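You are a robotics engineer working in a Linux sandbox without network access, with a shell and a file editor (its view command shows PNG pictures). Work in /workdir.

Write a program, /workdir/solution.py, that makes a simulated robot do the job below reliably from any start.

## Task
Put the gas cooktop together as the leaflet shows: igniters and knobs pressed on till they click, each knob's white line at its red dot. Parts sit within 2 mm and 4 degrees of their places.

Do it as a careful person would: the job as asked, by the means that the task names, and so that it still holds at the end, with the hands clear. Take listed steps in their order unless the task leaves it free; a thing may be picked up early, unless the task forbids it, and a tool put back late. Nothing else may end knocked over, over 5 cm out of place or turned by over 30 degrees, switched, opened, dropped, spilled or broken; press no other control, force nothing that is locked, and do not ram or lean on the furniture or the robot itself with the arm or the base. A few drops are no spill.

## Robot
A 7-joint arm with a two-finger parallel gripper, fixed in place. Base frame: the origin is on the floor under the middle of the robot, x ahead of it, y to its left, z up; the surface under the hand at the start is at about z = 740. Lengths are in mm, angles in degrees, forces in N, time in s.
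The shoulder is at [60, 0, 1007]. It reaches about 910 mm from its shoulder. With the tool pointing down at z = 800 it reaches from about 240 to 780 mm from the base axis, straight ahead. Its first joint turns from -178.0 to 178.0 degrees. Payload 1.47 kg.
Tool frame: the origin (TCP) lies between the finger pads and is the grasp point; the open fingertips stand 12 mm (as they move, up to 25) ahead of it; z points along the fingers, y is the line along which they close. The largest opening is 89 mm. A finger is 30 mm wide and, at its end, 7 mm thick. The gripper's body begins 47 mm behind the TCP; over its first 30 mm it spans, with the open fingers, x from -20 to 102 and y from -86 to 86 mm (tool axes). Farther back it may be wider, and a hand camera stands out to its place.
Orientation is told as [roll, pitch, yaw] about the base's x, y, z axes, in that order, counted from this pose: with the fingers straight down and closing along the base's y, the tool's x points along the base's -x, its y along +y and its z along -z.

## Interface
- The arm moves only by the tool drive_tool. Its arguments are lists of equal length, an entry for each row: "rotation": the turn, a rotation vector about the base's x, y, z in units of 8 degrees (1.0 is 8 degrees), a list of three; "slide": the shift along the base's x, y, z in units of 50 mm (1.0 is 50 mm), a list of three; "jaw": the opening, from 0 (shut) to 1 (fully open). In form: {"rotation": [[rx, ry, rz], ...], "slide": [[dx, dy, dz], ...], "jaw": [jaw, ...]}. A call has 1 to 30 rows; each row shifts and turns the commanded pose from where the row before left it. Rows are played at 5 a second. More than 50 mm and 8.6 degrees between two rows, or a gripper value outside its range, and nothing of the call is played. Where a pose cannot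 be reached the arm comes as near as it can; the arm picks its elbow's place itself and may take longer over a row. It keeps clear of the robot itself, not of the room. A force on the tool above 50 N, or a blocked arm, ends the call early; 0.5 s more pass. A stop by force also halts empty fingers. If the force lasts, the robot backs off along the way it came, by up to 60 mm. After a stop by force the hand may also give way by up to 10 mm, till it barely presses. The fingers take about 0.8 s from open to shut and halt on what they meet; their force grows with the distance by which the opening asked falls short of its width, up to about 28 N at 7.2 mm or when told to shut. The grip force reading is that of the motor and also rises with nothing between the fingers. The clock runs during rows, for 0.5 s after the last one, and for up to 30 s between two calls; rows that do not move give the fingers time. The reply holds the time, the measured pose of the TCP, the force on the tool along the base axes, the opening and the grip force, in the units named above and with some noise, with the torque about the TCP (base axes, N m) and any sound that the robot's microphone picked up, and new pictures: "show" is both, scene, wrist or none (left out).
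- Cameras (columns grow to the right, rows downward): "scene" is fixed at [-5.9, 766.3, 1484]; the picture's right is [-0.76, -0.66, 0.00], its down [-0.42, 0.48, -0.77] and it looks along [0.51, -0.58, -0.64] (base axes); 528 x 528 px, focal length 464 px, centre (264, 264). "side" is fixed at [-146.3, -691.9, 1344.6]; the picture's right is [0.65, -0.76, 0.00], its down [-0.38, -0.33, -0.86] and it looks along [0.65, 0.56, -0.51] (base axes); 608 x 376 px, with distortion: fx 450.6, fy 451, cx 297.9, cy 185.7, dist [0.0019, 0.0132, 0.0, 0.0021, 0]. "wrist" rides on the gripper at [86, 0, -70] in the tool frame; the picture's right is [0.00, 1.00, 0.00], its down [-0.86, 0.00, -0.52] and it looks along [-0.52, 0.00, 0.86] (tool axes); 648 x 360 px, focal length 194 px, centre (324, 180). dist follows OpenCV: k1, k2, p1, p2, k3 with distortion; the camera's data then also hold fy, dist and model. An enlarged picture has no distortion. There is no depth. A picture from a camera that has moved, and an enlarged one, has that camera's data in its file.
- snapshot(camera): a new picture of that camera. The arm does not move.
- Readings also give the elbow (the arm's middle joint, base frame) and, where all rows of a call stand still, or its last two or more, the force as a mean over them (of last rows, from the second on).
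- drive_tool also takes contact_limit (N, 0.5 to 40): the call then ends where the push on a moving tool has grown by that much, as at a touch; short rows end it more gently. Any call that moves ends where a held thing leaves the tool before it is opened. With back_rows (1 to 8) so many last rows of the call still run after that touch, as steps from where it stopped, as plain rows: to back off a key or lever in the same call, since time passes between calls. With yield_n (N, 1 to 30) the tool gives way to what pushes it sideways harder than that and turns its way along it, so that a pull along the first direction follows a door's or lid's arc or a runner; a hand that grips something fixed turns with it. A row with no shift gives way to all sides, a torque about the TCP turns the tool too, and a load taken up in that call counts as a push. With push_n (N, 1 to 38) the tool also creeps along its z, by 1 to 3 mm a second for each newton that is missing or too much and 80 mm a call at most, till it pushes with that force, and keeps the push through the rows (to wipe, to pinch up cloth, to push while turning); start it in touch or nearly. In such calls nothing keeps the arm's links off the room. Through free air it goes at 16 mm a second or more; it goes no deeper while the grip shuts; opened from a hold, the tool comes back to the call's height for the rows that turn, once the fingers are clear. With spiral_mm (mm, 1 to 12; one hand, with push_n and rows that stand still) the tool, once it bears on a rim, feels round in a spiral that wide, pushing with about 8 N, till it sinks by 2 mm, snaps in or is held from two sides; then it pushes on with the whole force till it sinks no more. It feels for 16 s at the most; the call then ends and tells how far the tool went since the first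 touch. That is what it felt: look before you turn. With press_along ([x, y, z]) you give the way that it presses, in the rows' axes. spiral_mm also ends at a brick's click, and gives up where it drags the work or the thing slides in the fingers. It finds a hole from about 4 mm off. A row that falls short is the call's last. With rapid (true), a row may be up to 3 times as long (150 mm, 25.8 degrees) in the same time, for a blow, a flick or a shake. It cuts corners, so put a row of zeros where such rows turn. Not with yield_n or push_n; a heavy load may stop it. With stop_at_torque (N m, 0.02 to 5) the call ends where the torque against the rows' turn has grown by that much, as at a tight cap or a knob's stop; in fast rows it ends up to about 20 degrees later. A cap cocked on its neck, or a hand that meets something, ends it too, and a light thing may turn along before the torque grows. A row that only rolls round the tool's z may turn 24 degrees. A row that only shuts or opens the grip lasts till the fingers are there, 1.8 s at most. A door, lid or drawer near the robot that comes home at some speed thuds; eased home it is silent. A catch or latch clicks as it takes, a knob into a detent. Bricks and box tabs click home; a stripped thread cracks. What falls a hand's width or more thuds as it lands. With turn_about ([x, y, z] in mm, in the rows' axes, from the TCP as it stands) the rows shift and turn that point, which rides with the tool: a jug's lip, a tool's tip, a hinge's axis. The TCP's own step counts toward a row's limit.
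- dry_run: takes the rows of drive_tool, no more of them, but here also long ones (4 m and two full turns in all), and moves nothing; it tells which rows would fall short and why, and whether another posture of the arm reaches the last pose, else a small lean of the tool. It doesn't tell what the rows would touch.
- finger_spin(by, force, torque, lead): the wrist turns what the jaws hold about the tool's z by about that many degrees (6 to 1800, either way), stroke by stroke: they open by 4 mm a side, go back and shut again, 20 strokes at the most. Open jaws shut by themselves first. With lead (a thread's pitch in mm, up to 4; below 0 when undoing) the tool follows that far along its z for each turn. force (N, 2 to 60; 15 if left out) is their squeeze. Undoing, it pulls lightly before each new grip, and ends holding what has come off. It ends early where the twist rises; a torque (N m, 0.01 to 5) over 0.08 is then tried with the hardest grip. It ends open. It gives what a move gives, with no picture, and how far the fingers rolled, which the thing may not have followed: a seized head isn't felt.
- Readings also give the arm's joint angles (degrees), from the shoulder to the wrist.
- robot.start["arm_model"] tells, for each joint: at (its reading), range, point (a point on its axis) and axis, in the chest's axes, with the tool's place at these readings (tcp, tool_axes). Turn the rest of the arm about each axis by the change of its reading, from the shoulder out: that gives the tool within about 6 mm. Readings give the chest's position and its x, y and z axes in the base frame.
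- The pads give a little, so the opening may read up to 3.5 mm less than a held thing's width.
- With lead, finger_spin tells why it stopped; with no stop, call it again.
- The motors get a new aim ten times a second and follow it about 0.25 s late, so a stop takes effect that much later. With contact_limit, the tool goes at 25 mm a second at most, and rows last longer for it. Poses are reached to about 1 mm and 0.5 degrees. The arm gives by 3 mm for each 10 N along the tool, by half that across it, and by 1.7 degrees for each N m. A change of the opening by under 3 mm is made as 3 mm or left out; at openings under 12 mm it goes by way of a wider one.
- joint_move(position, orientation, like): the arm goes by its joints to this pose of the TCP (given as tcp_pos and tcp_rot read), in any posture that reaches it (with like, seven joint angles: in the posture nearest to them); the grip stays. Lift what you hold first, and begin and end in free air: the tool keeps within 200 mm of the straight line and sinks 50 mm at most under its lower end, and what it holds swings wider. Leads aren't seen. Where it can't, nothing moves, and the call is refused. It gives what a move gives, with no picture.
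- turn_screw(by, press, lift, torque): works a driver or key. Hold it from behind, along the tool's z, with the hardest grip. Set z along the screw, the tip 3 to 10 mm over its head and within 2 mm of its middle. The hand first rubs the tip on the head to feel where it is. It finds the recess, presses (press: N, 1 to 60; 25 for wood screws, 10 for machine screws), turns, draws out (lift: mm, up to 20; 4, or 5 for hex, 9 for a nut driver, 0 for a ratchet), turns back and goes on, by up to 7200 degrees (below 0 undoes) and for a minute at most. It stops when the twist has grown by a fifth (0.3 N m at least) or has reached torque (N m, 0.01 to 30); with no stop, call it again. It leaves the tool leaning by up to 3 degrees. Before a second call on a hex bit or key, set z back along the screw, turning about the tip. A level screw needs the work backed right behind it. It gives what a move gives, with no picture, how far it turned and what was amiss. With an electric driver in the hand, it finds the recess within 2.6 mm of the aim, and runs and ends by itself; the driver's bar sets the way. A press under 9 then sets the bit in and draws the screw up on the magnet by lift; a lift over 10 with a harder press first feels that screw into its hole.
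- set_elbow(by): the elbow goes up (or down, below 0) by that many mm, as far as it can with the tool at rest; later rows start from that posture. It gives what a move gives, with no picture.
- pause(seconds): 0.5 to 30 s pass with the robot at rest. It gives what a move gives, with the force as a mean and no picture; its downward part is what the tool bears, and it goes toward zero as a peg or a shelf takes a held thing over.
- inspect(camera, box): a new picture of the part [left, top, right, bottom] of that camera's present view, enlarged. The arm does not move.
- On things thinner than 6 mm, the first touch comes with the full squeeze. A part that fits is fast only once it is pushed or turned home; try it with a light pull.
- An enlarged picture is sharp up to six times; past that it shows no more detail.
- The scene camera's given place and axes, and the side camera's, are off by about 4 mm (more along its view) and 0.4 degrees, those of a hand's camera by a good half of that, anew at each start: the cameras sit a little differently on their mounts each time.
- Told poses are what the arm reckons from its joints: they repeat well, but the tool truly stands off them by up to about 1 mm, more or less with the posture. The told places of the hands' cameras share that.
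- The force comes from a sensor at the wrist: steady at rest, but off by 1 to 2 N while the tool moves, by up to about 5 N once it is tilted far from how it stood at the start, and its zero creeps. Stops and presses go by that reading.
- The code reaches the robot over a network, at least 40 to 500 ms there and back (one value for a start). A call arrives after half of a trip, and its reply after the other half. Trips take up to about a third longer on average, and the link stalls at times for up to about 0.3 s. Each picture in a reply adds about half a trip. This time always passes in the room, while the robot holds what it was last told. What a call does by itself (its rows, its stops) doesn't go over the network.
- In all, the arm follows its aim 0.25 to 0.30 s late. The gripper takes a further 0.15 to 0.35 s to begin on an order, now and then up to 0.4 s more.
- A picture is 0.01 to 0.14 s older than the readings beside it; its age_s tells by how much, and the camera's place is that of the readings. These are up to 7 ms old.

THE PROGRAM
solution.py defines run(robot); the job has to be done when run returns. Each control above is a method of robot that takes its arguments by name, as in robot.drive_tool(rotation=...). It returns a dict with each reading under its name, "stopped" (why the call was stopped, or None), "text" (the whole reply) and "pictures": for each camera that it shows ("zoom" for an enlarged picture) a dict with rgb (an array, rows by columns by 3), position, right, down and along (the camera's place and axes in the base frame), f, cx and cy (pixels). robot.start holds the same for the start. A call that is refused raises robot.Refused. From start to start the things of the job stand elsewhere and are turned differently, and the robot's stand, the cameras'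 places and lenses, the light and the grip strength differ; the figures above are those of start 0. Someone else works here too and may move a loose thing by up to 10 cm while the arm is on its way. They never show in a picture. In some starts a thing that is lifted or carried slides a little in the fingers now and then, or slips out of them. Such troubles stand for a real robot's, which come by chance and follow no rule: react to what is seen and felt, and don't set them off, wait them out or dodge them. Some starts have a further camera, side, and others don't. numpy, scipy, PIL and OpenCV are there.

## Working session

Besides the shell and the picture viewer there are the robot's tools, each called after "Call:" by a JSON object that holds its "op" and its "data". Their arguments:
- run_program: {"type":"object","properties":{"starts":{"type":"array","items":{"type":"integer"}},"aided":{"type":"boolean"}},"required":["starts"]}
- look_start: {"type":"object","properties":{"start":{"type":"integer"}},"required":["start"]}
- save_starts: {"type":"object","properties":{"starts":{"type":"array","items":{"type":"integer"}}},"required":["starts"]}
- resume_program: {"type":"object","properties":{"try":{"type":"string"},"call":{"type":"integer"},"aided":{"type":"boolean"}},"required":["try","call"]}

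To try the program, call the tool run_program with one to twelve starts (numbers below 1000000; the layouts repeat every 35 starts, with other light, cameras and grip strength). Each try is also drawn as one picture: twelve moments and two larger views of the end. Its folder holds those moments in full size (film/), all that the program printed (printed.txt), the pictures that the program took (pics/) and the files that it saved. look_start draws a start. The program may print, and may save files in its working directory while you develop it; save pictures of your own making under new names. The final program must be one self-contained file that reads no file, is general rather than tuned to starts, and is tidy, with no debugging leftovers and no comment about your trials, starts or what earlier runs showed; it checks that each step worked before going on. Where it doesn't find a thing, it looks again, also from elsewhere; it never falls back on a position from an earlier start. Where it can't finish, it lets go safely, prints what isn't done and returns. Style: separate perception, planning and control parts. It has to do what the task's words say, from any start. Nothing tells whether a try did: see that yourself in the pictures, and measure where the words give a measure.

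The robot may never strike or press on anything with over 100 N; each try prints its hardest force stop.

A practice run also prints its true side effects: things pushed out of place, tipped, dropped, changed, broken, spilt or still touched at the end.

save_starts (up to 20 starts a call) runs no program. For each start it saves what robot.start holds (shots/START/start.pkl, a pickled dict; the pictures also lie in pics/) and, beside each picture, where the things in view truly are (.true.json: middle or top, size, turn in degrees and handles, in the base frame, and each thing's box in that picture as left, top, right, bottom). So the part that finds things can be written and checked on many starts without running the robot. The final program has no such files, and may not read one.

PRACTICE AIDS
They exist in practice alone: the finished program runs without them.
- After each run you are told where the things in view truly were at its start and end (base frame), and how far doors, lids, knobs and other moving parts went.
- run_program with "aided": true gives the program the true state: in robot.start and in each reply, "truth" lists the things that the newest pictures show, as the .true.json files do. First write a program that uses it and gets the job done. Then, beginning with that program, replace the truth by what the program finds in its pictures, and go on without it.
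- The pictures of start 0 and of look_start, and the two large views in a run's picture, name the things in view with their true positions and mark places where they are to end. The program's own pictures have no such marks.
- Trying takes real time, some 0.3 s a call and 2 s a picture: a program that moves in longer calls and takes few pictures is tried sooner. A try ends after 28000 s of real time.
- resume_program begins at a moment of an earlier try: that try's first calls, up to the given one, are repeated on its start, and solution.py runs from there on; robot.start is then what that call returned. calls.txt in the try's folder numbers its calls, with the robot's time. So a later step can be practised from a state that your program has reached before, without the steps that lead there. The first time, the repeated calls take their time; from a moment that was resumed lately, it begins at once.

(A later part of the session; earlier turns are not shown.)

```bash
cd /workdir; cat src/46_parts.py src/48_world.py
```

```text
@dataclass(eq=False)
class Thing:
    kind: Kind
    frame: np.ndarray
    match: float = 1.0

    @property
    def body(self):
        return self.kind.shape, self.frame

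    @property
    def middle(self):
        return apply(self.frame, self.kind.shape.middle)

    @property
    def lies(self):
        """Whether it is an igniter on its side."""
        return self.kind is IGNITER and is_lying(self.frame)

    @property
    def stands(self):
        """Whether it is an igniter on its plug."""
        return self.kind is IGNITER and lean_of(self.frame) < 45

    @property
    def evidence(self):
        """The length of its edges that was confirmed, less that which was not."""
        shape = self.kind.shape
        return len(shape.edges(shape.middle + [100, 50, 400])[0]) * shape.step * (self.match - 0.45)

    @property
    def believable(self):
        if self.kind is IGNITER:
            return self.match > (0.66 if self.lies else 0.58)
        return self.match > (0.54 if self.kind.part in (HOLDER, *CAPS.values()) else 0.62)

    def is_same(self, other):
        return self.kind is other.kind and np.linalg.norm(self.middle - other.middle) < 7

    def overlaps(self, other):
        if np.linalg.norm(self.middle - other.middle) > self.kind.shape.radius + other.kind.shape.radius:
            return False
        if self.is_same(other):
            return True
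        small, large = sorted((self, other), key=lambda thing: thing.kind.shape.radius)
        if large.kind is HOLDER and small.stands:
            return False
        if large.kind.rings and abs(small.middle[2] - large.middle[2]) < 15:
            if flat_distance(small.middle, large.middle) < large.kind.rings[0][0]:
                return True
        skin = apply(inverse(large.frame) @ small.frame, small.kind.shape.skin)
        return (large.kind.shape.distance(skin, 2.0) < -0.5).mean() > 0.12


def lying(middle, plug_heading):
    """The frame of an igniter that lies with the middle of its ceramic at a point."""
    return upright(middle, plug_heading) @ pose((0, 0, 0), turn([0, -90, 0])) @ pose((0, 0, -CERAMIC_MIDDLE))


def is_lying(frame):
    return 45 < lean_of(frame) < 135


def colour_fit(views, kind, frame, in_front=()):
    """1 where a thing shows its colour, 0 where it shows another, and in between where glare hides it."""
    colours = np.concatenate([view.colours(apply(frame, kind.face), in_front) for view in views])
    if len(colours) < len(kind.face) / 4:
        return 0.0
    red, green, blue = np.median(colours, 0) + 0.02
    light, green, blue = max(red, green, blue), green / red, blue / red
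    if light > 0.8 and blue > 0.5:
        return {"white": 1.0, "wood": 1.0, "metal": 0.95, "brass": 0.9, "dark": 0.9}.get(kind.colour, 0.0)
    return float({"black": light < 0.5 and blue > 0.62,
                  "dark": light < 0.8 and blue > 0.62,
                  "metal": light > 0.2 and blue > 0.56 and green < 1.2,
                  "white": light > 0.25 and blue > 0.5 and green < 1.2,
                  "brass": blue < 0.52 and green > 0.56,
                  "wood": blue < 0.85 and 0.68 < green < 1,
                  "red": green < 0.58}[kind.colour])


def rated(views, kind, frame, in_front):
    """A thing in a frame, with how well the pictures bear it out."""
    return Thing(kind, frame, edge_match(views, kind.shape, frame, in_front) * colour_fit(views, kind, frame, in_front))


def share_seen(view, shape, frame, in_front=()):
    edges = shape.edges(apply(inverse(frame), view.eye))[0]
    return len(view.outline(shape, frame, in_front)[0]) / max(1, len(edges))


def turns_to_mark(views, kind, frame):
    """The turns of a frame about its z at which the part's mark stands out, the clearest first."""
    frames = [frame @ upright((0, 0, 0), yaw) for yaw in np.arange(0, 360, 1.5)]
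    contrast = np.zeros(len(frames))
    for view in views:
        pixels = [view.project(np.array([apply(f, points) for f in frames])) for points in kind.mark]
        left_in, left_out, right_in, right_out = (sample(view.soft, p).mean(1) for p in pixels)
        contrast += ((left_in - left_out) * (right_in - right_out)).sum(1) * view.shows(np.hstack(pixels)).all(1)
    peaks = (contrast == ndimage.maximum_filter1d(contrast, 15, mode="wrap")) & (contrast >= 0.4 * contrast.max())
    return [frames[i] for i in np.argsort(-contrast)[:60] if peaks[i]][:3] or [frame]


def best_turned(plan, score_at, yaws, least, apart, count):
    """The places and yaws at which a pattern scores best."""
    scores = np.array([score_at(turn(yaw * UP)) for yaw in yaws])
    return [(plan.places[cell], yaws[scores[(slice(None), *cell)].argmax()])
            for cell in plan.peaks(scores.max(0), least, apart, count)]


def round_guesses(plan, view, kind, floor):
    scores = np.mean([plan.rings(view, radius, floor + height) for radius, height in kind.rings], 0)
    return [pose([*plan.places[cell], floor]) for cell in plan.peaks(scores, 0.3, 8, kind.count + 5)]


def support_guesses(plan, view, kind, floor):
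    image, shown = plan.lay(view, view.soft.max(2), floor + 26)
    around = cv2.morphologyEx(image, cv2.MORPH_CLOSE, np.ones((2 * round(8 / plan.step) + 1,) * 2))
    bars = shown * np.clip(4 * (1 - image / (around + 1e-3)), 0, 1)
    found = best_turned(plan, lambda rotation: correlate(bars, plan.kernel(SQUARE @ rotation.T, 1.0).real),
                        np.arange(0, 90, 2.5), 0.4, 30, 3)
    return [upright([*place, floor], yaw) for place, yaw in found]


def holder_guesses(plan, view, kind, floor):
    grain = plan.grain(view, floor + 18.5)
    points, tangents = kind.shape.edges(1000 * UP)
    found = best_turned(plan, lambda rotation: plan.match(grain, points @ rotation.T, tangents @ rotation.T),
                        np.arange(0, 180, 4.0), 0.35, 20, 3)
    return [upright([*place, floor], yaw) for place, yaw in found]


def igniter_guesses(plan, view, kind, floor):
    white, shown = plan.lay(view, view.soft.min(2), floor + 5)
    shown = ndimage.binary_erosion(shown, iterations=round(6 / plan.step))
    bands = [grid(7, plan.step, (1, 0, 0), (0, 0.3, 0)) + [0, y, 0] for y in (0, -8, 8)]

    def contrast(rotation):
        on, left, right = (correlate(white, plan.kernel(band @ rotation.T, 1.0).real) for band in bands)
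        return (on - np.maximum(left, right)) * shown

    found = best_turned(plan, contrast, np.arange(0, 180, 15.0), 0.03, 8, 8)
    return [lying([*place, floor + 4.5], yaw) for place, yaw in found]


def guesses(view, kind, floor, allowed):
    """Rough frames at which a kind of thing may rest on a level floor."""
    pixel = float(view.pixel_size(view.on_plane(view.size / 2, floor)))
    plan = Plan([view], floor, max(pixel, 1.5 if kind in (SUPPORT, HOLDER) else 0.8), allowed)
    guess = {SUPPORT: support_guesses, HOLDER: holder_guesses, IGNITER: igniter_guesses}.get(kind, round_guesses)
    return guess(plan, view, kind, floor)


def fit_lying_igniter(views, frame, in_front=()):
    middle, plug_heading = apply(frame, (0, 0, CERAMIC_MIDDLE)), heading(-frame[:3, 2])
    tries = [best_shift(views, IGNITER.shape, lying(middle, plug_heading + flip + twist), grid(3.5, 0.5), in_front)
             for flip in (0, 180) for twist in (0, -7, 7, -14, 14)]
    tries.sort(key=lambda f: -edge_match(views, IGNITER.shape, f, in_front))
    fits = [fit(views, IGNITER.shape, f, SLIDE_TURN, (0.8, 0.5, 0.4), in_front, pivot=(0, 0, CERAMIC_MIDDLE))
            for f in tries[:3]]
    return max(fits, key=lambda f: edge_match(views, IGNITER.shape, f, in_front))


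def fit_resting(views, kind, frame, in_front=(), turn_known=False):
    """A thing drawn onto the pictures from a rough frame, sliding and turning only as a thing at rest can."""
    if kind is IGNITER and is_lying(frame):
        frame = fit_lying_igniter(views, frame, in_front)
    else:
        if kind.mark and not turn_known:
            frame = turns_to_mark(views, kind, frame)[0]
        frame = best_shift(views, kind.shape, frame, grid(3, 0.6), in_front)
        starts = turns_to_mark(views, kind, frame) if kind.mark else []
        fits = [fit(views, kind.shape, start, SLIDE_TURN if kind.period else SLIDE, (2, 1.2, 0.8, 0.5), in_front)
                for start in ([frame] if turn_known or not starts else []) + starts]
        frame = max(fits, key=lambda f: edge_match(views, kind.shape, f, in_front) + 0.015 * (f is fits[0]))
    return rated(views, kind, frame, in_front)


def igniters_in_holder(view, holder):
    """The igniters that stand in the holder: an empty hole shows as a dark spot."""
    wood, found = view.colours(apply(holder.frame, HOLDER.face), ()), []
    for hole in HOLES:
        igniter = Thing(IGNITER, holder.frame @ pose(hole - PLUG_LENGTH * UP), 0.7)
        spot = view.colours(apply(holder.frame, hole + annulus(0.5, 2, 0)), ())
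        if len(wood) and len(spot) and np.percentile(spot.max(1), 20) > 0.43 * np.median(wood.max(1)):
            found.append(igniter)
    return found


TILTS = [turn(angle * towards(side)) for angle, count in ((0, 1), (13, 6), (26, 10), (39, 12), (52, 12))
         for side in np.arange(count) * 360 / count]


def tilted_guesses(view, kind, point):
    """Rough frames of a round part that may lie aslant, with its middle near a point and about as high."""
    step = max(float(view.pixel_size(point)), kind.rings[0][0] / 22)
    plan = Plan([view], point[2], step, lambda places: np.linalg.norm(places - point, axis=-1) < 110)
    grain, (points, tangents) = plan.grain(view, point[2]), Wire(kind.rings).outline
    frames, scores = [pose(point, rotation) @ pose(-kind.shape.middle) for rotation in TILTS], []
    for frame in frames:
        here, ahead = (view.on_plane(view.project(apply(frame, p)), point[2]) for p in (points, points + 0.1 * tangents))
        scores.append(plan.match(grain, here - point, ahead - here))
    scores = np.array(scores)
    return [shifted(frames[tilt], np.r_[plan.places[cell] - point[:2], 0])
            for cell in plan.peaks(scores.max(0), 0.25, 5, 5) for tilt in np.argsort(-scores[(slice(None), *cell)])[:3]]


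def triangulate(views, shape, middle, frame):
    """A frame guessed in the first of two views, slid along its line of sight and drawn onto both."""
    ray = unit(apply(frame, middle) - views[0].eye)
    frame = best_shift(views[1:], shape, frame, ticks(-25 * ray, 25 * ray, 1))
    return fit(views, shape, frame, ANYWHERE, (4, 3, 2, 1.2), pivot=middle)


def fit_aslant(views, kind, frame, in_front, turn_known=False):
    """A thing drawn onto two pictures, at whatever height and slant."""
    starts = turns_to_mark(views, kind, frame) if kind.mark and not turn_known else [frame]
    fits = [fit(views, kind.shape, start, ANYWHERE, (2, 1.2, 0.8, 0.5), in_front, pivot=kind.shape.middle)
            for start in starts]
    return max((rated(views, kind, f, in_front) for f in fits), key=lambda thing: thing.match)


def is_at(thing, goal):
    """Whether a thing stands in a frame, as nearly as pictures can tell."""
    off, period = inverse(goal) @ thing.frame, thing.kind.period
    return (np.hypot(*off[:2, 3]) < 2.6 and abs(off[2, 3]) < 2.2 and lean_of(off) < 4
            and (not period or abs(wrap(yaw_of(off), period)) < 3))


def fit_held(view, kind, frame, opening):
    """A held part drawn onto a picture: it may have slid along the pads and tipped between them.

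    One picture hardly tells the distance, so that is left as it was unless a change fits clearly better.
    """
    shape, in_front = kind.shape, [(hand_shape(round(opening)), view.tool)]
    across = view.tool[:3, 1]
    sideways = unit(np.cross(across, apply(frame, shape.middle) - view.eye))
    depth = np.cross(sideways, across)
    axes = np.c_[sideways, across, frame[:3, 2] if kind.period else depth]
    spin = (5,) if (kind.period and kind is not KNOB) or kind is IGNITER else ()
    start = best_shift([view], shape, frame, grid(5, 0.4, sideways, 0.25 * across), in_front)
    found = fit([view], shape, start, (0, 1) + spin, (1.2, 0.8, 0.5, 0.4), in_front, axes, shape.middle)
    steady = Thing(kind, found, edge_match([view], shape, found, in_front))
    if kind is IGNITER:
        #DBG say('  held',f'{steady.match:.2f}',np.round(np.kron(np.eye(2),axes.T)@change_between(frame,steady.frame),1))
        return steady
    pads = apply(inverse(frame) @ view.tool, between_pads(opening))
    angles = ticks(-49.5, 49.5, 4.5) if kind.swing else ticks(-18, 18, 4.5)
    tipped = [moved(frame, np.r_[0, 0, 0, angle * across], pads) for angle in angles]
    starts = sorted((best_shift([view], shape, start, grid(9, 0.75, sideways, depth), in_front) for start in tipped),
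                    key=lambda start: -edge_match([view], shape, start, in_front))
    fits = [fit([view], shape, start, (0, 1, 2, 4) + spin, (1.2, 0.8, 0.5, 0.4), in_front, axes, shape.middle)
            for start in starts[:3] + [found]]
    slid = max((Thing(kind, f, edge_match([view], shape, f, in_front)) for f in fits), key=lambda thing: thing.match)
    #DBG say('  held', *[f'{t.match:.2f} {np.round(np.kron(np.eye(2),np.array([np.cross(across,UP),across,UP]))@change_between(frame,t.frame),1)}' for t in (steady,slid)])
    return slid if slid.match > steady.match + 0.05 else steady


class World:
    """What stands where: the cooktop, the parts that are fitted to it, and the loose things."""

    def __init__(self, cooktop):
        self.cooktop, self.bench = cooktop, cooktop[2, 3] - COOKTOP_HEIGHT
        self.leaflet = cooktop
        self.fitted, self.loose = [], []

    def move_cooktop(self, frame):
        for thing in self.fitted:
            thing.frame = frame @ inverse(self.cooktop) @ thing.frame
        self.cooktop = frame

    def bodies(self, without=None):
        fixed = [(LEAFLET, self.leaflet), (PLATE, self.cooktop), (FITTINGS, self.cooktop)]
        return fixed + [thing.body for thing in self.fitted + self.loose if thing is not without]

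    def screens(self, thing):
        """The bodies that may hide some of a thing."""
        near = [other.body for other in self.fitted + self.loose if other is not thing
                and flat_distance(other.middle, thing.middle) < other.kind.shape.radius + thing.kind.shape.radius + 30]
        return [(PLATE, self.cooktop), (FITTINGS, self.cooktop)] + near

    def gaps(self, points, without=None):
        """How far each point is from the nearest other thing, up to 10 mm."""
        gaps = [shape.distance(apply(inverse(frame), points), 10.0) for shape, frame in self.bodies(without)]
        return np.min(gaps, 0)

    def beyond_plate(self, points):
        """How far points lie outside the plate's outline, seen from above."""
        return (np.abs(apply(inverse(self.cooktop), points))[..., :2] - PLATE_HALF).max(-1)

    def away_from_plate(self, point):
        """The way out from under the nearest edge of the plate, the leaflet's side apart."""
        x, y, _ = apply(inverse(self.cooktop), point)
        way = (-1, 0, 0) if -x - PLATE_HALF[0] > abs(y) - PLATE_HALF[1] else (0, np.sign(y), 0)
        return self.cooktop[:3, :3] @ way

    def floor_under(self, point):
        on_plate = self.beyond_plate(point) < 0 and point[2] > self.cooktop[2, 3] - 10
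        return self.cooktop[2, 3] if on_plate else self.bench

    def bench_in_sight(self, view, points):
        """Where neither the cooktop nor the leaflet comes between the camera and the bench."""
        local = apply(inverse(self.leaflet), points)
        at_plate_height = view.on_plane(view.project(points + 8 * UP), self.cooktop[2, 3])
        covered = (self.beyond_plate(points) < -OVERHANG) | (self.beyond_plate(at_plate_height) < -5)
        behind_leaflet = (local[..., 0] > 140) & (np.abs(local[..., 1]) < 235)
        return ~(covered | behind_leaflet | (local[..., 0] < -BENCH_FRONT))

    def topmost(self, point):
        """The highest of the parts that are fitted at a place, or None."""
        stack = [thing for thing in self.fitted if flat_distance(thing.middle, point) < 10]
        return max(stack, key=lambda thing: thing.middle[2], default=None)

    def missing(self, kind):
        return kind.count - sum(thing.kind is kind for thing in self.fitted)

    def sightings(self, view, kind, floor, allowed):
        plate = [(PLATE, self.cooktop)]
        frames = [frame for frame in guesses(view, kind, floor, allowed) if colour_fit([view], kind, frame)]
        things = [fit_resting([view], kind, frame, plate) for frame in frames]
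        seen = [share_seen(view, *thing.body, plate) for thing in things]
        return [Thing(kind, thing.frame, thing.match * min(1, share + 0.2))
                for thing, share in zip(things, seen) if thing.believable and share > 0.4]

    def on_bench(self, view, kind):
        return self.sightings(view, kind, self.bench, functools.partial(self.bench_in_sight, view))

    def on_plate(self, view, kind):
        return self.sightings(view, kind, self.cooktop[2, 3], lambda points: self.beyond_plate(points) < 0)

    def update(self, views):
        """Bring the loose things on the bench in line with the pictures."""
        plate = [(PLATE, self.cooktop)]
        found = []
        for thing in self.loose:
            showing = [view for view in views if share_seen(view, *thing.body, plate) > 0.9]
            if self.floor_under(thing.middle) > self.bench or not showing:
                found.append(thing)
            elif not thing.stands:
                again = fit_resting(showing[:1], thing.kind, thing.frame, plate, turn_known=True)
                found += [again] if again.believable else []
        for view, kind in itertools.product(views, filter(self.missing, KINDS)):
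            found += self.on_bench(view, kind)
        holders = sorted((thing for thing in found if thing.kind is HOLDER), key=lambda thing: -thing.match)
        if not holders:
            holders = [thing for thing in self.loose if thing.kind is HOLDER]
        found = [thing for thing in found if thing.kind is not HOLDER] + holders[:1]
        if holders and self.missing(IGNITER):
            found += [thing for view in views for thing in igniters_in_holder(view, holders[0])]
        self.loose = []
        for thing in sorted(found, key=lambda thing: -thing.evidence):
            if not any(thing.overlaps(other) for other in self.loose):
                self.loose.append(thing)

    def could_rest(self, thing):
        """Whether a thing neither floats, nor lies inside another, nor is known already."""
        points = apply(thing.frame, thing.kind.shape.skin)
        if thing.stands:
            points = points[thing.kind.shape.skin[:, 2] > PLUG_LENGTH]
        gaps = np.minimum(self.gaps(points), points[:, 2] - self.bench)
        return gaps.min() < 4 and (gaps < -2.5).mean() < 0.05 and not any(map(thing.is_same, self.fitted + self.loose))

    def levelled(self, views, thing):
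        """The thing as lying flat on its floor, unless it fits clearly better as it is."""
        kind, middle = thing.kind, thing.middle
        base = np.r_[middle[:2], self.floor_under(middle)]
        if thing.lies:
            frame = lying(np.r_[apply(thing.frame, CERAMIC_MIDDLE * UP)[:2], base[2] + 4.5], heading(-thing.frame[:3, 2]))
        else:
            frame = upright(thing.frame[:3, 3] if thing.stands else base, yaw_of(thing.frame))
        flat = fit_resting(views, kind, frame, self.screens(thing), turn_known=True)
        return flat if flat.match > thing.match - 0.04 else thing

    def stray_guesses(self, views, kind, point):
        """The likeliest frames of a part that may have come to rest on other things."""
        outline, middle, frames = Wire(kind.rings) if kind.rings else kind.shape, kind.shape.middle, []
        for pair, floor in itertools.product((views, views[::-1]), self.bench + np.array([4, 22, 44, 60])):
            if kind.rings:
                rough = tilted_guesses(pair[0], kind, np.r_[point[:2], floor + middle[2]])
            else:
                rough = guesses(pair[0], kind, floor, lambda places: np.linalg.norm(places - point, axis=-1) < 120)
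            rough = [frame for frame in rough if colour_fit(pair[:1], kind, frame)]
            if kind is IGNITER:
                rough = [fit_lying_igniter(pair[:1], frame) for frame in rough[:4]]
            frames += [triangulate(pair, outline, middle, frame) for frame in rough]
        distinct = []
        for frame in sorted(frames, key=lambda f: -edge_match(views, outline, f)):
            if all(np.linalg.norm(apply(frame, middle) - apply(other, middle)) > 3 or frame[:3, 2] @ other[:3, 2] < 0.995
                   for other in distinct):
                distinct.append(frame)
        return distinct[:10]

    def find_stray(self, views, kind, point, likely):
        """A part that is not yet known and lies near a point, either way up, from two views; or None."""
        thing = self.fit_stray(views, kind, point, likely)
        other = kind in OVERTURNED and self.fit_stray(views, OVERTURNED[kind], point, likely)
        return other if other and other.match > max(0.66, thing.match - 0.08 if thing else 0) else thing

    def fit_stray(self, views, kind, point, likely):
        """The best fit of a kind near a point, on a floor, on other things or in a likely frame; or None."""

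        def best_of(frames, turn_known):
            things = [fit_aslant(views, kind, frame, self.screens(Thing(kind, frame)), turn_known) for frame in frames]
            #DBG say('   stray',[(np.round(apply(inverse(self.cooktop),t.middle)).tolist(),round(lean_of(t.frame)),round(t.match,2),bool(self.could_rest(t))) for t in sorted(things,key=lambda t:-t.match)[:3]])
            things = [thing for thing in things if (thing.believable or thing.match > 0.5 and kind is not IGNITER)
                      and self.could_rest(thing)]
            return max(things, key=lambda thing: thing.match, default=None)

        flat = [thing.frame for view in views for thing in self.on_bench(view, kind) + self.on_plate(view, kind)]
        if kind is IGNITER:
            holders = [thing for thing in self.loose if thing.kind is HOLDER]
            flat += [thing.frame for holder in holders for thing in igniters_in_holder(views[0], holder)]
        found = [best_of([likely, *flat], True)]
        if found[0] is None or found[0].match < 0.75:
            found.append(best_of(self.stray_guesses(views, kind, point), False))
        thing = max(filter(None, found), key=lambda thing: thing.match, default=None)
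        return thing and self.levelled(views, thing)
```

```bash
cd /workdir; cat src/50_kinematics.py src/52_planning.py
```

```text
# ----------------------------------------------------------------------------
# Planning
# ----------------------------------------------------------------------------

class Kinematics:
    """The arm's joints for a pose of the tool, with the elbow straight above the line to the wrist."""

    FREE = [0, 1, 3, 4, 5, 6]

    def __init__(self, start):
        model = start["arm_model"]
        chest = pose(start["chest position"], np.array(start["chest axes"]).T)
        self.at, self.range = np.array(model["at"]), np.array(model["range"])
        self.points = apply(chest, model["point"])
        self.axes = unit(np.array(model["axis"]) @ chest[:3, :3].T)
        self.tool = chest @ pose(model["tcp"], np.array(model["tool_axes"]).T)
        self.shoulder = self.points[1]

    def azimuth(self, point):
        return heading(point - self.shoulder)

    def roll(self, tool):
        """How far the camera is turned from facing away from the shoulder."""
        return wrap(heading(tool[:3, 1]) + 90 - self.azimuth(tool[:3, 3]))

    def forward(self, joints):
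        frame, points, axes = np.eye(4), [], []
        for point, axis, angle in zip(self.points, self.axes, joints - self.at):
            points.append(apply(frame, point))
            axes.append(frame[:3, :3] @ axis)
            rotation = turn(axis * angle)
            frame = frame @ pose(point - rotation @ point, rotation)
        return frame @ self.tool, np.array(points), np.array(axes)

    def joints(self, tool):
        """The joint angles for a pose, or None where it is out of reach."""
        joints = np.array([self.azimuth(tool[:3, 3]), 15, 0, 110, 0, 60, -self.roll(tool)])
        for _ in range(40):
            reached, points, axes = self.forward(joints)
            miss = np.r_[tool[:3, 3] - reached[:3, 3], 200 * cv2.Rodrigues(tool[:3, :3] @ reached[:3, :3].T)[0].ravel()]
            if np.linalg.norm(miss) < 0.5:
                return joints
            rates = np.r_[np.cross(axes, reached[:3, 3] - points).T, 200 * axes.T][:, self.FREE]
            step = np.degrees(np.linalg.solve(rates.T @ rates + 25 * np.eye(6), rates.T @ miss))
            joints[self.FREE] += step * min(1, 20 / np.abs(step).max())
        return None

    def strain(self, tool):
        """Zero for an easy pose; it grows towards a straight elbow or wrist and towards the joints' ends."""
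        joints = self.joints(tool)
        if joints is None:
            return np.inf
        elbow, twist, bend, roll = joints[3], abs(joints[4]), joints[5], abs(joints[6])
        if elbow < 32 or elbow > 172 or roll > 166 or (bend < 12 and twist > 45):
            return np.inf
        overs = (55 - elbow) / 15, (twist - 60) / 30, min(28 - bend, 24) / 10, (roll - 90) / 40
        return sum(max(0, over) ** 2 for over in overs)


@dataclass
class Grip:
    """A way to hold a part."""

    tool: np.ndarray        # the tool's pose in the part's frame
    width: float
    cost: float = 0.0


@dataclass
class Handling:
    """A grip, and where the part is taken and put with it."""

    grip: Grip
    opening: float
    start: np.ndarray
    goal: np.ndarray
    cost: float

    @property
    def tool(self):
        return self.start @ self.grip.tool

    @property
    def back(self):
        """The way by which the hand comes in: along its fingers, unless they lie nearly level."""
        return -self.tool[:3, 2] if lean_of(self.tool) > 128 else UP


def fingertips_at(point, rotation, width):
    return pose(point - fingertip(width) * rotation[:, 2], rotation)


def upright_grips(kind, exact):
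    """The grips on a part that stands as it is fitted. A knob taken by its skirt may turn, so that is not exact."""
    if kind is SUPPORT:
        return [Grip(fingertips_at(np.array([0.15 * lean - 46, 0, kind.grip_level - 0.1 * lean]), hand_down(0, lean), 6),
                     6, (lean / 25) ** 2) for lean in (0, 10, 18, 25, 32, 40)]

    def grips(sides, width, level, lowest, cost):
        for side, lean, offset in itertools.product(sides, (0, 10, 20), (0, -4, 4, -8, 8, -12)):
            height = max(level, lowest + PAD_HALF_WIDTH * math.sin(math.radians(lean)))
            yield Grip(fingertips_at(offset * towards(side) + height * UP, hand_down(side, lean), width), width,
                       cost + (lean / 9) ** 2 + (offset / 5) ** 2)

    every_side = np.arange(0, 360, 7.5)
    if kind is KNOB:
        return [*grips((0, 180), kind.width, kind.grip_level, 15, 0), *grips([] if exact else every_side, 38, 3, 1.5, 3)]
    lowest = 5.5 if kind in BASES.values() else 9 if kind is IGNITER else 1.2
    return list(grips(every_side if kind.period else [0], kind.width, kind.grip_level, lowest, 0))


def lying_grips(edge):
    """The grips from above on a lying igniter: by its sides, by its ends, or askew, so that the pads turn it.

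    `edge` is the heading of the plate's edges, counted from that of the igniter's plug.
    """
    frame, grips = lying(4.5 * UP, 0), []
    skin = apply(frame, IGNITER.shape.skin)
    sides = np.r_[np.arange(0, 360, 90), edge + np.arange(0, 360, 15)]
    for side, along, lean in itertools.product(sides, np.linspace(-13.2, 13.2, 13), (0, 8)):
        across, askew = towards(side + 90), abs(wrap(side, 180))
        low, high = (skin @ across).min(), (skin @ across).max()
        point = along * towards(side) + (low + high) / 2 * across + PAD_HALF_WIDTH * math.sin(math.radians(lean)) * UP
        cost = np.interp(askew, (0, 60, 90), (0, 8, 4)) + (along / 7) ** 2 * (1 + askew / 45) + lean
        grips.append(Grip(inverse(frame) @ fingertips_at(point, hand_down(side, lean), high - low), high - low, cost))
    return grips


def raising_grip():
    """The slanted grip on a lying igniter, with a corner of the pads, that lets a quarter turn stand it up."""
    rotation = hand_down(0, 60)
    corner = np.array([-3.0, 0, 0])
    return Grip(inverse(lying(4.5 * UP, 0)) @ fingertips_at(corner + PAD_HALF_WIDTH * rotation[:, 0], rotation, 9), 9)


def righting_grip(kind):
    """The slanted grip on a part that lies on its face, and the frame, over a floor, from which it falls right way up."""
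    rotation = hand_down(0, 62)
    grip = Grip(fingertips_at([3.5, 0, 1] + PAD_HALF_WIDTH * rotation[:, 0], rotation, kind.width), kind.width)
    tool = pose((0, 0, 0), hand_down(0, -50))
    tipped = tool @ inverse(grip.tool)
    points = np.r_[apply(tipped, kind.shape.skin), apply(tool, hand_shape(round(kind.width)).skin)]
    return grip, shifted(tipped, np.r_[-apply(tipped, kind.shape.middle)[:2] - [20, 0], 4 - points[:, 2].min()])


def held_frame(thing, grip, tool, opening):
    """A part's frame in that of the tool, once the fingers have centred it and, if it lay askew, turned it."""
    frame, centre = thing.frame, grip.tool[:3, 3] * UP
    if thing.lies:
        centre = CERAMIC_MIDDLE * UP
        if opening < IGNITER.width + 1.5:
            askew = wrap(heading(tool[:3, 1]) + 90 - heading(frame[:3, 2]), 180)
            frame = moved(frame, np.r_[0, 0, 0, askew * UP], centre)
    frame = inverse(tool) @ frame
    return shifted(frame, apply(frame, centre) * [0, -1, 0])


def levelling(frame, tool, opening):
    """The frames in the tool through which a part that hangs aslant pivots between the pads till it is level."""
    up, axis = tool[2, :3], frame[:3, 2]
    angle = math.degrees(math.atan2(np.cross(axis, up)[1], axis @ up))
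    pads = apply(inverse(frame), between_pads(opening))
    return [moved(frame, np.array([0, 0, 0, 0, step, 0]), pads) for step in ticks(0, angle, 5)]


def alike_frames(kind, frame, yaw):
    """All the frames in which an upright part is the same as in this one; a round part's are counted from a yaw."""
    turns = np.arange(0, 360, kind.period) if kind.period else yaw - yaw_of(frame) + np.arange(0, 360, 10)
    return [frame @ upright((0, 0, 0), angle) for angle in turns]


class Planner:
    """Chooses grips and places. It shuns the poses of the tool at which something went wrong."""

    LEAST_ROOM = 0.9

    def __init__(self, kinematics, world):
        self.kinematics, self.world, self.shunned = kinematics, world, []

    def clearance(self, tool, opening, obstacles, enough):
        """The least distance between the hand and the obstacles. The bench and the plate's top may be touched."""
        skin = apply(tool, hand_shape(round(opening)).skin)
        least = enough if skin[:, 2].min() > self.world.bench - 1 else 0.0
        for shape, back, top in obstacles:
            low = skin[skin[:, 2] < top + (-1 if shape is PLATE else least)]
            if len(low) and least > self.LEAST_ROOM:
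                least = min(least, shape.distance(apply(back, low), least).min())
        return least

    def obstacles(self, frames, without):
        """The bodies near some frames, the nearest first, as (shape, inverse frame, height of the top)."""
        places = np.array([frame[:3, 3] for frame in frames])
        near = []
        for shape, frame in self.world.bodies(without):
            skin = apply(frame, shape.skin)
            distance = np.linalg.norm(skin[::7, None] - np.unique(places.round(), axis=0), axis=-1).min()
            if distance < 200:
                near.append((distance, (shape, inverse(frame), skin[:, 2].max())))
        return [obstacle for _, obstacle in sorted(near, key=lambda found: found[0])]

    def dislike(self, tool):
        changes = [change_between(tool, other) for other in self.shunned]
        return 5 * sum(np.linalg.norm(c[:3]) < 15 and np.linalg.norm(c[3:]) < 25 for c in changes)

    def stand(self, grip, frames, gaps, obstacles):
        """The best of the part's frames for a grip, as (cost, opening, frame); `gaps` are per finger."""
        kinematics, best = self.kinematics, (np.inf, None, None)
        for frame in sorted(frames, key=lambda f: abs(kinematics.roll(f @ grip.tool))):
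            tool = frame @ grip.tool
            roll_cost = (kinematics.roll(tool) / 150) ** 2
            if roll_cost >= best[0]:
                break
            room, opening = self.LEAST_ROOM, None
            for gap in gaps:
                left = self.clearance(tool, grip.width + 2 * gap, obstacles, gap)
                if left <= room:
                    break
                room, opening = left, grip.width + 2 * gap
            cost = roll_cost + self.dislike(tool) + 12 / room - 12 / max(gaps) if opening else np.inf
            if cost < best[0]:
                cost += max(kinematics.strain(tool), kinematics.strain(shifted(tool, 70 * UP)))
            if cost < best[0]:
                best = cost, opening, frame
        return best

    def setting(self, load, opening, frames):
        """The best of some frames in which to set down a part that is already held; or None."""
        return self.stand(Grip(inverse(load.frame), opening), frames, (3,), self.obstacles(frames, None))[2]

    def handling(self, thing, grips, goals):
        """The easiest way to take a thing and put it in one of the goals, or None."""
        best, least = None, np.inf
        starts = [thing.frame] if thing.lies else alike_frames(thing.kind, thing.frame, yaw_of(self.world.cooktop))
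        at_start, at_goal = self.obstacles(starts, thing), self.obstacles(goals, thing)
        for grip in sorted(grips, key=lambda g: g.cost):
            if grip.cost >= least:
                break
            take_cost, opening, start = self.stand(grip, starts, (1.6, 2.5, 4, 6), at_start)
            if grip.cost + take_cost >= least:
                continue
            put_cost, _, goal = self.stand(grip, goals, (3,), at_goal)
            if grip.cost + put_cost + take_cost < least:
                least = grip.cost + put_cost + take_cost
                best = Handling(grip, opening, start, goal, least)
        return best

    def fitting(self, thing, goal):
        """How to bring a part straight to its place, or, if it lies on its face, to where it falls right; or None."""
        if thing.kind.righted:
            grip, tipped = righting_grip(thing.kind)
            places = self.parking_places(thing, 35)
            return self.handling(thing, [grip], [place @ tipped for place in places]) if places else None
        if thing.lies and self.world.floor_under(thing.middle) == self.world.bench:
            return None
        grips = [raising_grip()] if thing.lies else upright_grips(thing.kind, exact=True)
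        return self.handling(thing, grips, alike_frames(thing.kind, goal, yaw_of(goal)))

    def parking_places(self, thing, room=12):
        """Frames in which a part may be set down clear of all else: an igniter on the plate, others on the bench."""
        world, reach = self.world, thing.kind.shape.radius + room
        if thing.kind is IGNITER:
            spots, turns = FREE_SPOTS, [lying(4.5 * UP, side) for side in (-90, 90)]
        else:
            xs, ys = ticks(reach + 8 - BENCH_FRONT, 150, 25), ticks(reach - BENCH_HALF, BENCH_HALF - reach, 25)
            spots = [np.array([x, y, -COOKTOP_HEIGHT]) for x in xs for y in ys]
            spots.sort(key=lambda spot: flat_distance(apply(world.cooktop, spot), thing.middle))
            spots = [spot for spot in spots if flat_distance(apply(world.cooktop, spot), thing.middle) > reach + 58
                     and world.beyond_plate(apply(world.cooktop, spot)) > reach + 13]
            turns = [upright((0, 0, 0), yaw) for yaw in ((-90, 90) if thing.kind is KNOB else range(0, 360, 30))]
        disc = annulus(0, reach, 3)
        free = (spot for spot in spots if world.gaps(apply(world.cooktop, spot + disc), thing).min() > 2.5)
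        return [world.cooktop @ shifted(frame, spot) for spot in itertools.islice(free, 1) for frame in turns]

    def parking(self, thing):
        """How to bring a part to a free place, where it can be gripped anew; or None."""
        edge = yaw_of(self.world.cooktop) - heading(-thing.frame[:3, 2])
        grips = lying_grips(edge) if thing.lies else upright_grips(thing.kind, exact=False)
        places = self.parking_places(thing)
        return self.handling(thing, grips, places) if places else None

    def in_the_way(self, thing):
        """The nearest of the loose parts around a thing that can be moved; or None."""
        world = self.world
        others = [other for other in world.loose if other is not thing and other.kind is not HOLDER
                  and flat_distance(other.middle, thing.middle) < other.kind.shape.radius + thing.kind.shape.radius + 50]
        for other in sorted(others, key=lambda other: flat_distance(other.middle, thing.middle) - other.kind.shape.radius):
            if self.parking(other):
                return other
        return None

    def way_out(self, tool, skin, back):
        """Poses that bring the points that ride with the tool out from under the plate's edge."""
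        world, points = self.world, apply(tool, skin)
        headroom = world.cooktop[2, 3] - PLATE_THICKNESS - points[:, 2]
        under = (world.beyond_plate(points) < 4) & (headroom > 0)
        if not under.any():
            return []
        raised = shifted(tool, np.clip(headroom[under].min() - 3, 1.5, 20) * back)
        depth = 4 - world.beyond_plate(apply(raised, skin[under])).min()
        return [raised, shifted(raised, max(depth, 0) * world.away_from_plate(points[under].mean(0)))]


class Room:
    """The free space: within reach, off the leaflet, and over the low things with a margin."""

    CELL, REACH = 5.0, 1200.0

    def __init__(self, kinematics, world, margin):
        self.kinematics, self.to_leaflet = kinematics, inverse(world.leaflet)
        self.corners = [apply(world.cooktop, (x, y, 0)) for x in (-100, -20) for y in (-370, -250, 0, 250, 370)]
        self.heights = np.full((round(2 * self.REACH / self.CELL),) * 2, world.bench + 15)
        points = np.concatenate([apply(frame, shape.skin) for shape, frame in world.bodies() if shape is not LEAFLET])
        np.maximum.at(self.heights, self.cells(points), points[:, 2])
        self.heights = ndimage.grey_dilation(self.heights, size=7) + margin

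    def cells(self, points):
        return tuple(np.clip((points[:, :2] + self.REACH) / self.CELL, 0, len(self.heights) - 1).astype(int).T)

    def lift(self, tool, skin):
        """How far the tool must rise, or may sink, for the points that ride with it to be over everything."""
        points = apply(tool, skin)
        return float((self.heights[self.cells(points)] - points[:, 2]).max())

    def trouble(self, tool, skin):
        """Zero for a pose that the arm reaches, well clear of the leaflet."""
        joints = self.kinematics.joints(tool)
        stretch = 30 if joints is None else max(0.0, 28 - joints[3])
        return stretch + 3 * (15 - LEAFLET.distance(apply(self.to_leaflet @ tool, skin), 15.0).min())


def paced(poses, step):
    """A line of poses cut into rows that start and end gently."""
    changes = [change_between(a, b) for a, b in zip(poses, poses[1:])]
    clock = np.cumsum([0] + [max(np.linalg.norm(c[:3]) / step, np.linalg.norm(c[3:]) / 8, 1e-6) for c in changes])
    if clock[-1] < 0.01:
        return []
    pace = np.convolve(np.ones(math.ceil(clock[-1])), np.ones(3))
    rows = []
    for moment in clock[-1] * np.cumsum(pace) / pace.sum():
        i = min(np.searchsorted(clock, moment, "right"), len(changes)) - 1
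        rows.append(moved(poses[i], changes[i] * (moment - clock[i]) / (clock[i + 1] - clock[i])))
    return rows


def plan_track(room, start, goal, skin, via, timing):
    """Poses from over the start to over the goal, no higher than the things on the way make it needful.

    The hand turns between the two shares of the way that `timing` gives. Also tells the track's cost.
    """
    kinematics = room.kinematics
    sides = [heading(frame[:3, 1]) + 90 for frame in (start, goal)]
    leans = [hand_down(side).T @ frame[:3, :3] for side, frame in zip(sides, (start, goal))]
    swing = (wrap(kinematics.azimuth(goal[:3, 3]) - kinematics.azimuth(start[:3, 3]))
             + kinematics.roll(goal) - kinematics.roll(start))
    tip = turn_between(*leans)
    stations = np.array([start[:3, 3], *via, goal[:3, 3]])
    lengths = np.cumsum([0] + [flat_distance(a, b) + 1e-3 for a, b in zip(stations, stations[1:])])
    count = math.ceil(max(lengths[-1] / 12, (abs(swing) + np.linalg.norm(tip)) / 5 / np.ptp(timing))) + 1
    shares = np.linspace(0, 1, count)
    places = np.c_[np.array([np.interp(shares * lengths[-1], lengths, stations[:, i]) for i in (0, 1)]).T,
                   start[2, 3] + shares * (goal[2, 3] - start[2, 3])]
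    poses = [pose(place, hand_down(sides[0] + turned * swing) @ turn(turned * tip) @ leans[0])
             for place, turned in zip(places, np.interp(shares, timing, (0, 1)))]
    needed = ndimage.maximum_filter1d([p[2, 3] + room.lift(p, skin) for p in poses], 5)
    heights = np.maximum((needed - 8 * np.abs(np.arange(count) - np.arange(count)[:, None])).max(1), places[:, 2])
    nearest = min(flat_distance(place, kinematics.shoulder) for place in places)
    cost = lengths[-1] + 4 * heights.max() + 20 * max(0, 230 - nearest)
    return [shifted(p, (height - p[2, 3]) * UP) for p, height in zip(poses, heights)], cost


def best_track(room, start, goal, skin):
    """The cheapest track that is free of trouble, or else the one with the least."""
    tried = []
    for timing in ((0, 1), (0.4, 1), (0, 0.5)):
        tracks = [plan_track(room, start, goal, skin, via, timing) for via in [[]] + [[c] for c in room.corners]]
        for track, _ in sorted(tracks, key=lambda found: found[1]):
            tried.append((sum(room.trouble(p, skin) for p in track[:0:-3]), track))
            if tried[-1][0] == 0:
                return track
    #DBG say('    troubled route',round(min(t[0] for t in tried),1))
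    return min(tried, key=lambda found: found[0])[1]


def plan_route(room, start, goal, skin, step):
    """Legs of rows that go up, across and down; `skin` holds the points of the hand and its load."""
    track = best_track(room, start, goal, skin)
    swing = sum(np.linalg.norm(change_between(a, b)[3:]) for a, b in zip(track, track[1:]))
    cuts = np.linspace(0, len(track) - 1, math.ceil(max(len(track) / 35, swing / 70)) + 1).astype(int)
    legs = [paced(track[first:last + 1], step) for first, last in zip(cuts, cuts[1:])]
    return [paced([start, track[0]], step / 2) + legs[0], *legs[1:], paced([track[-1], goal], step / 2)]
```

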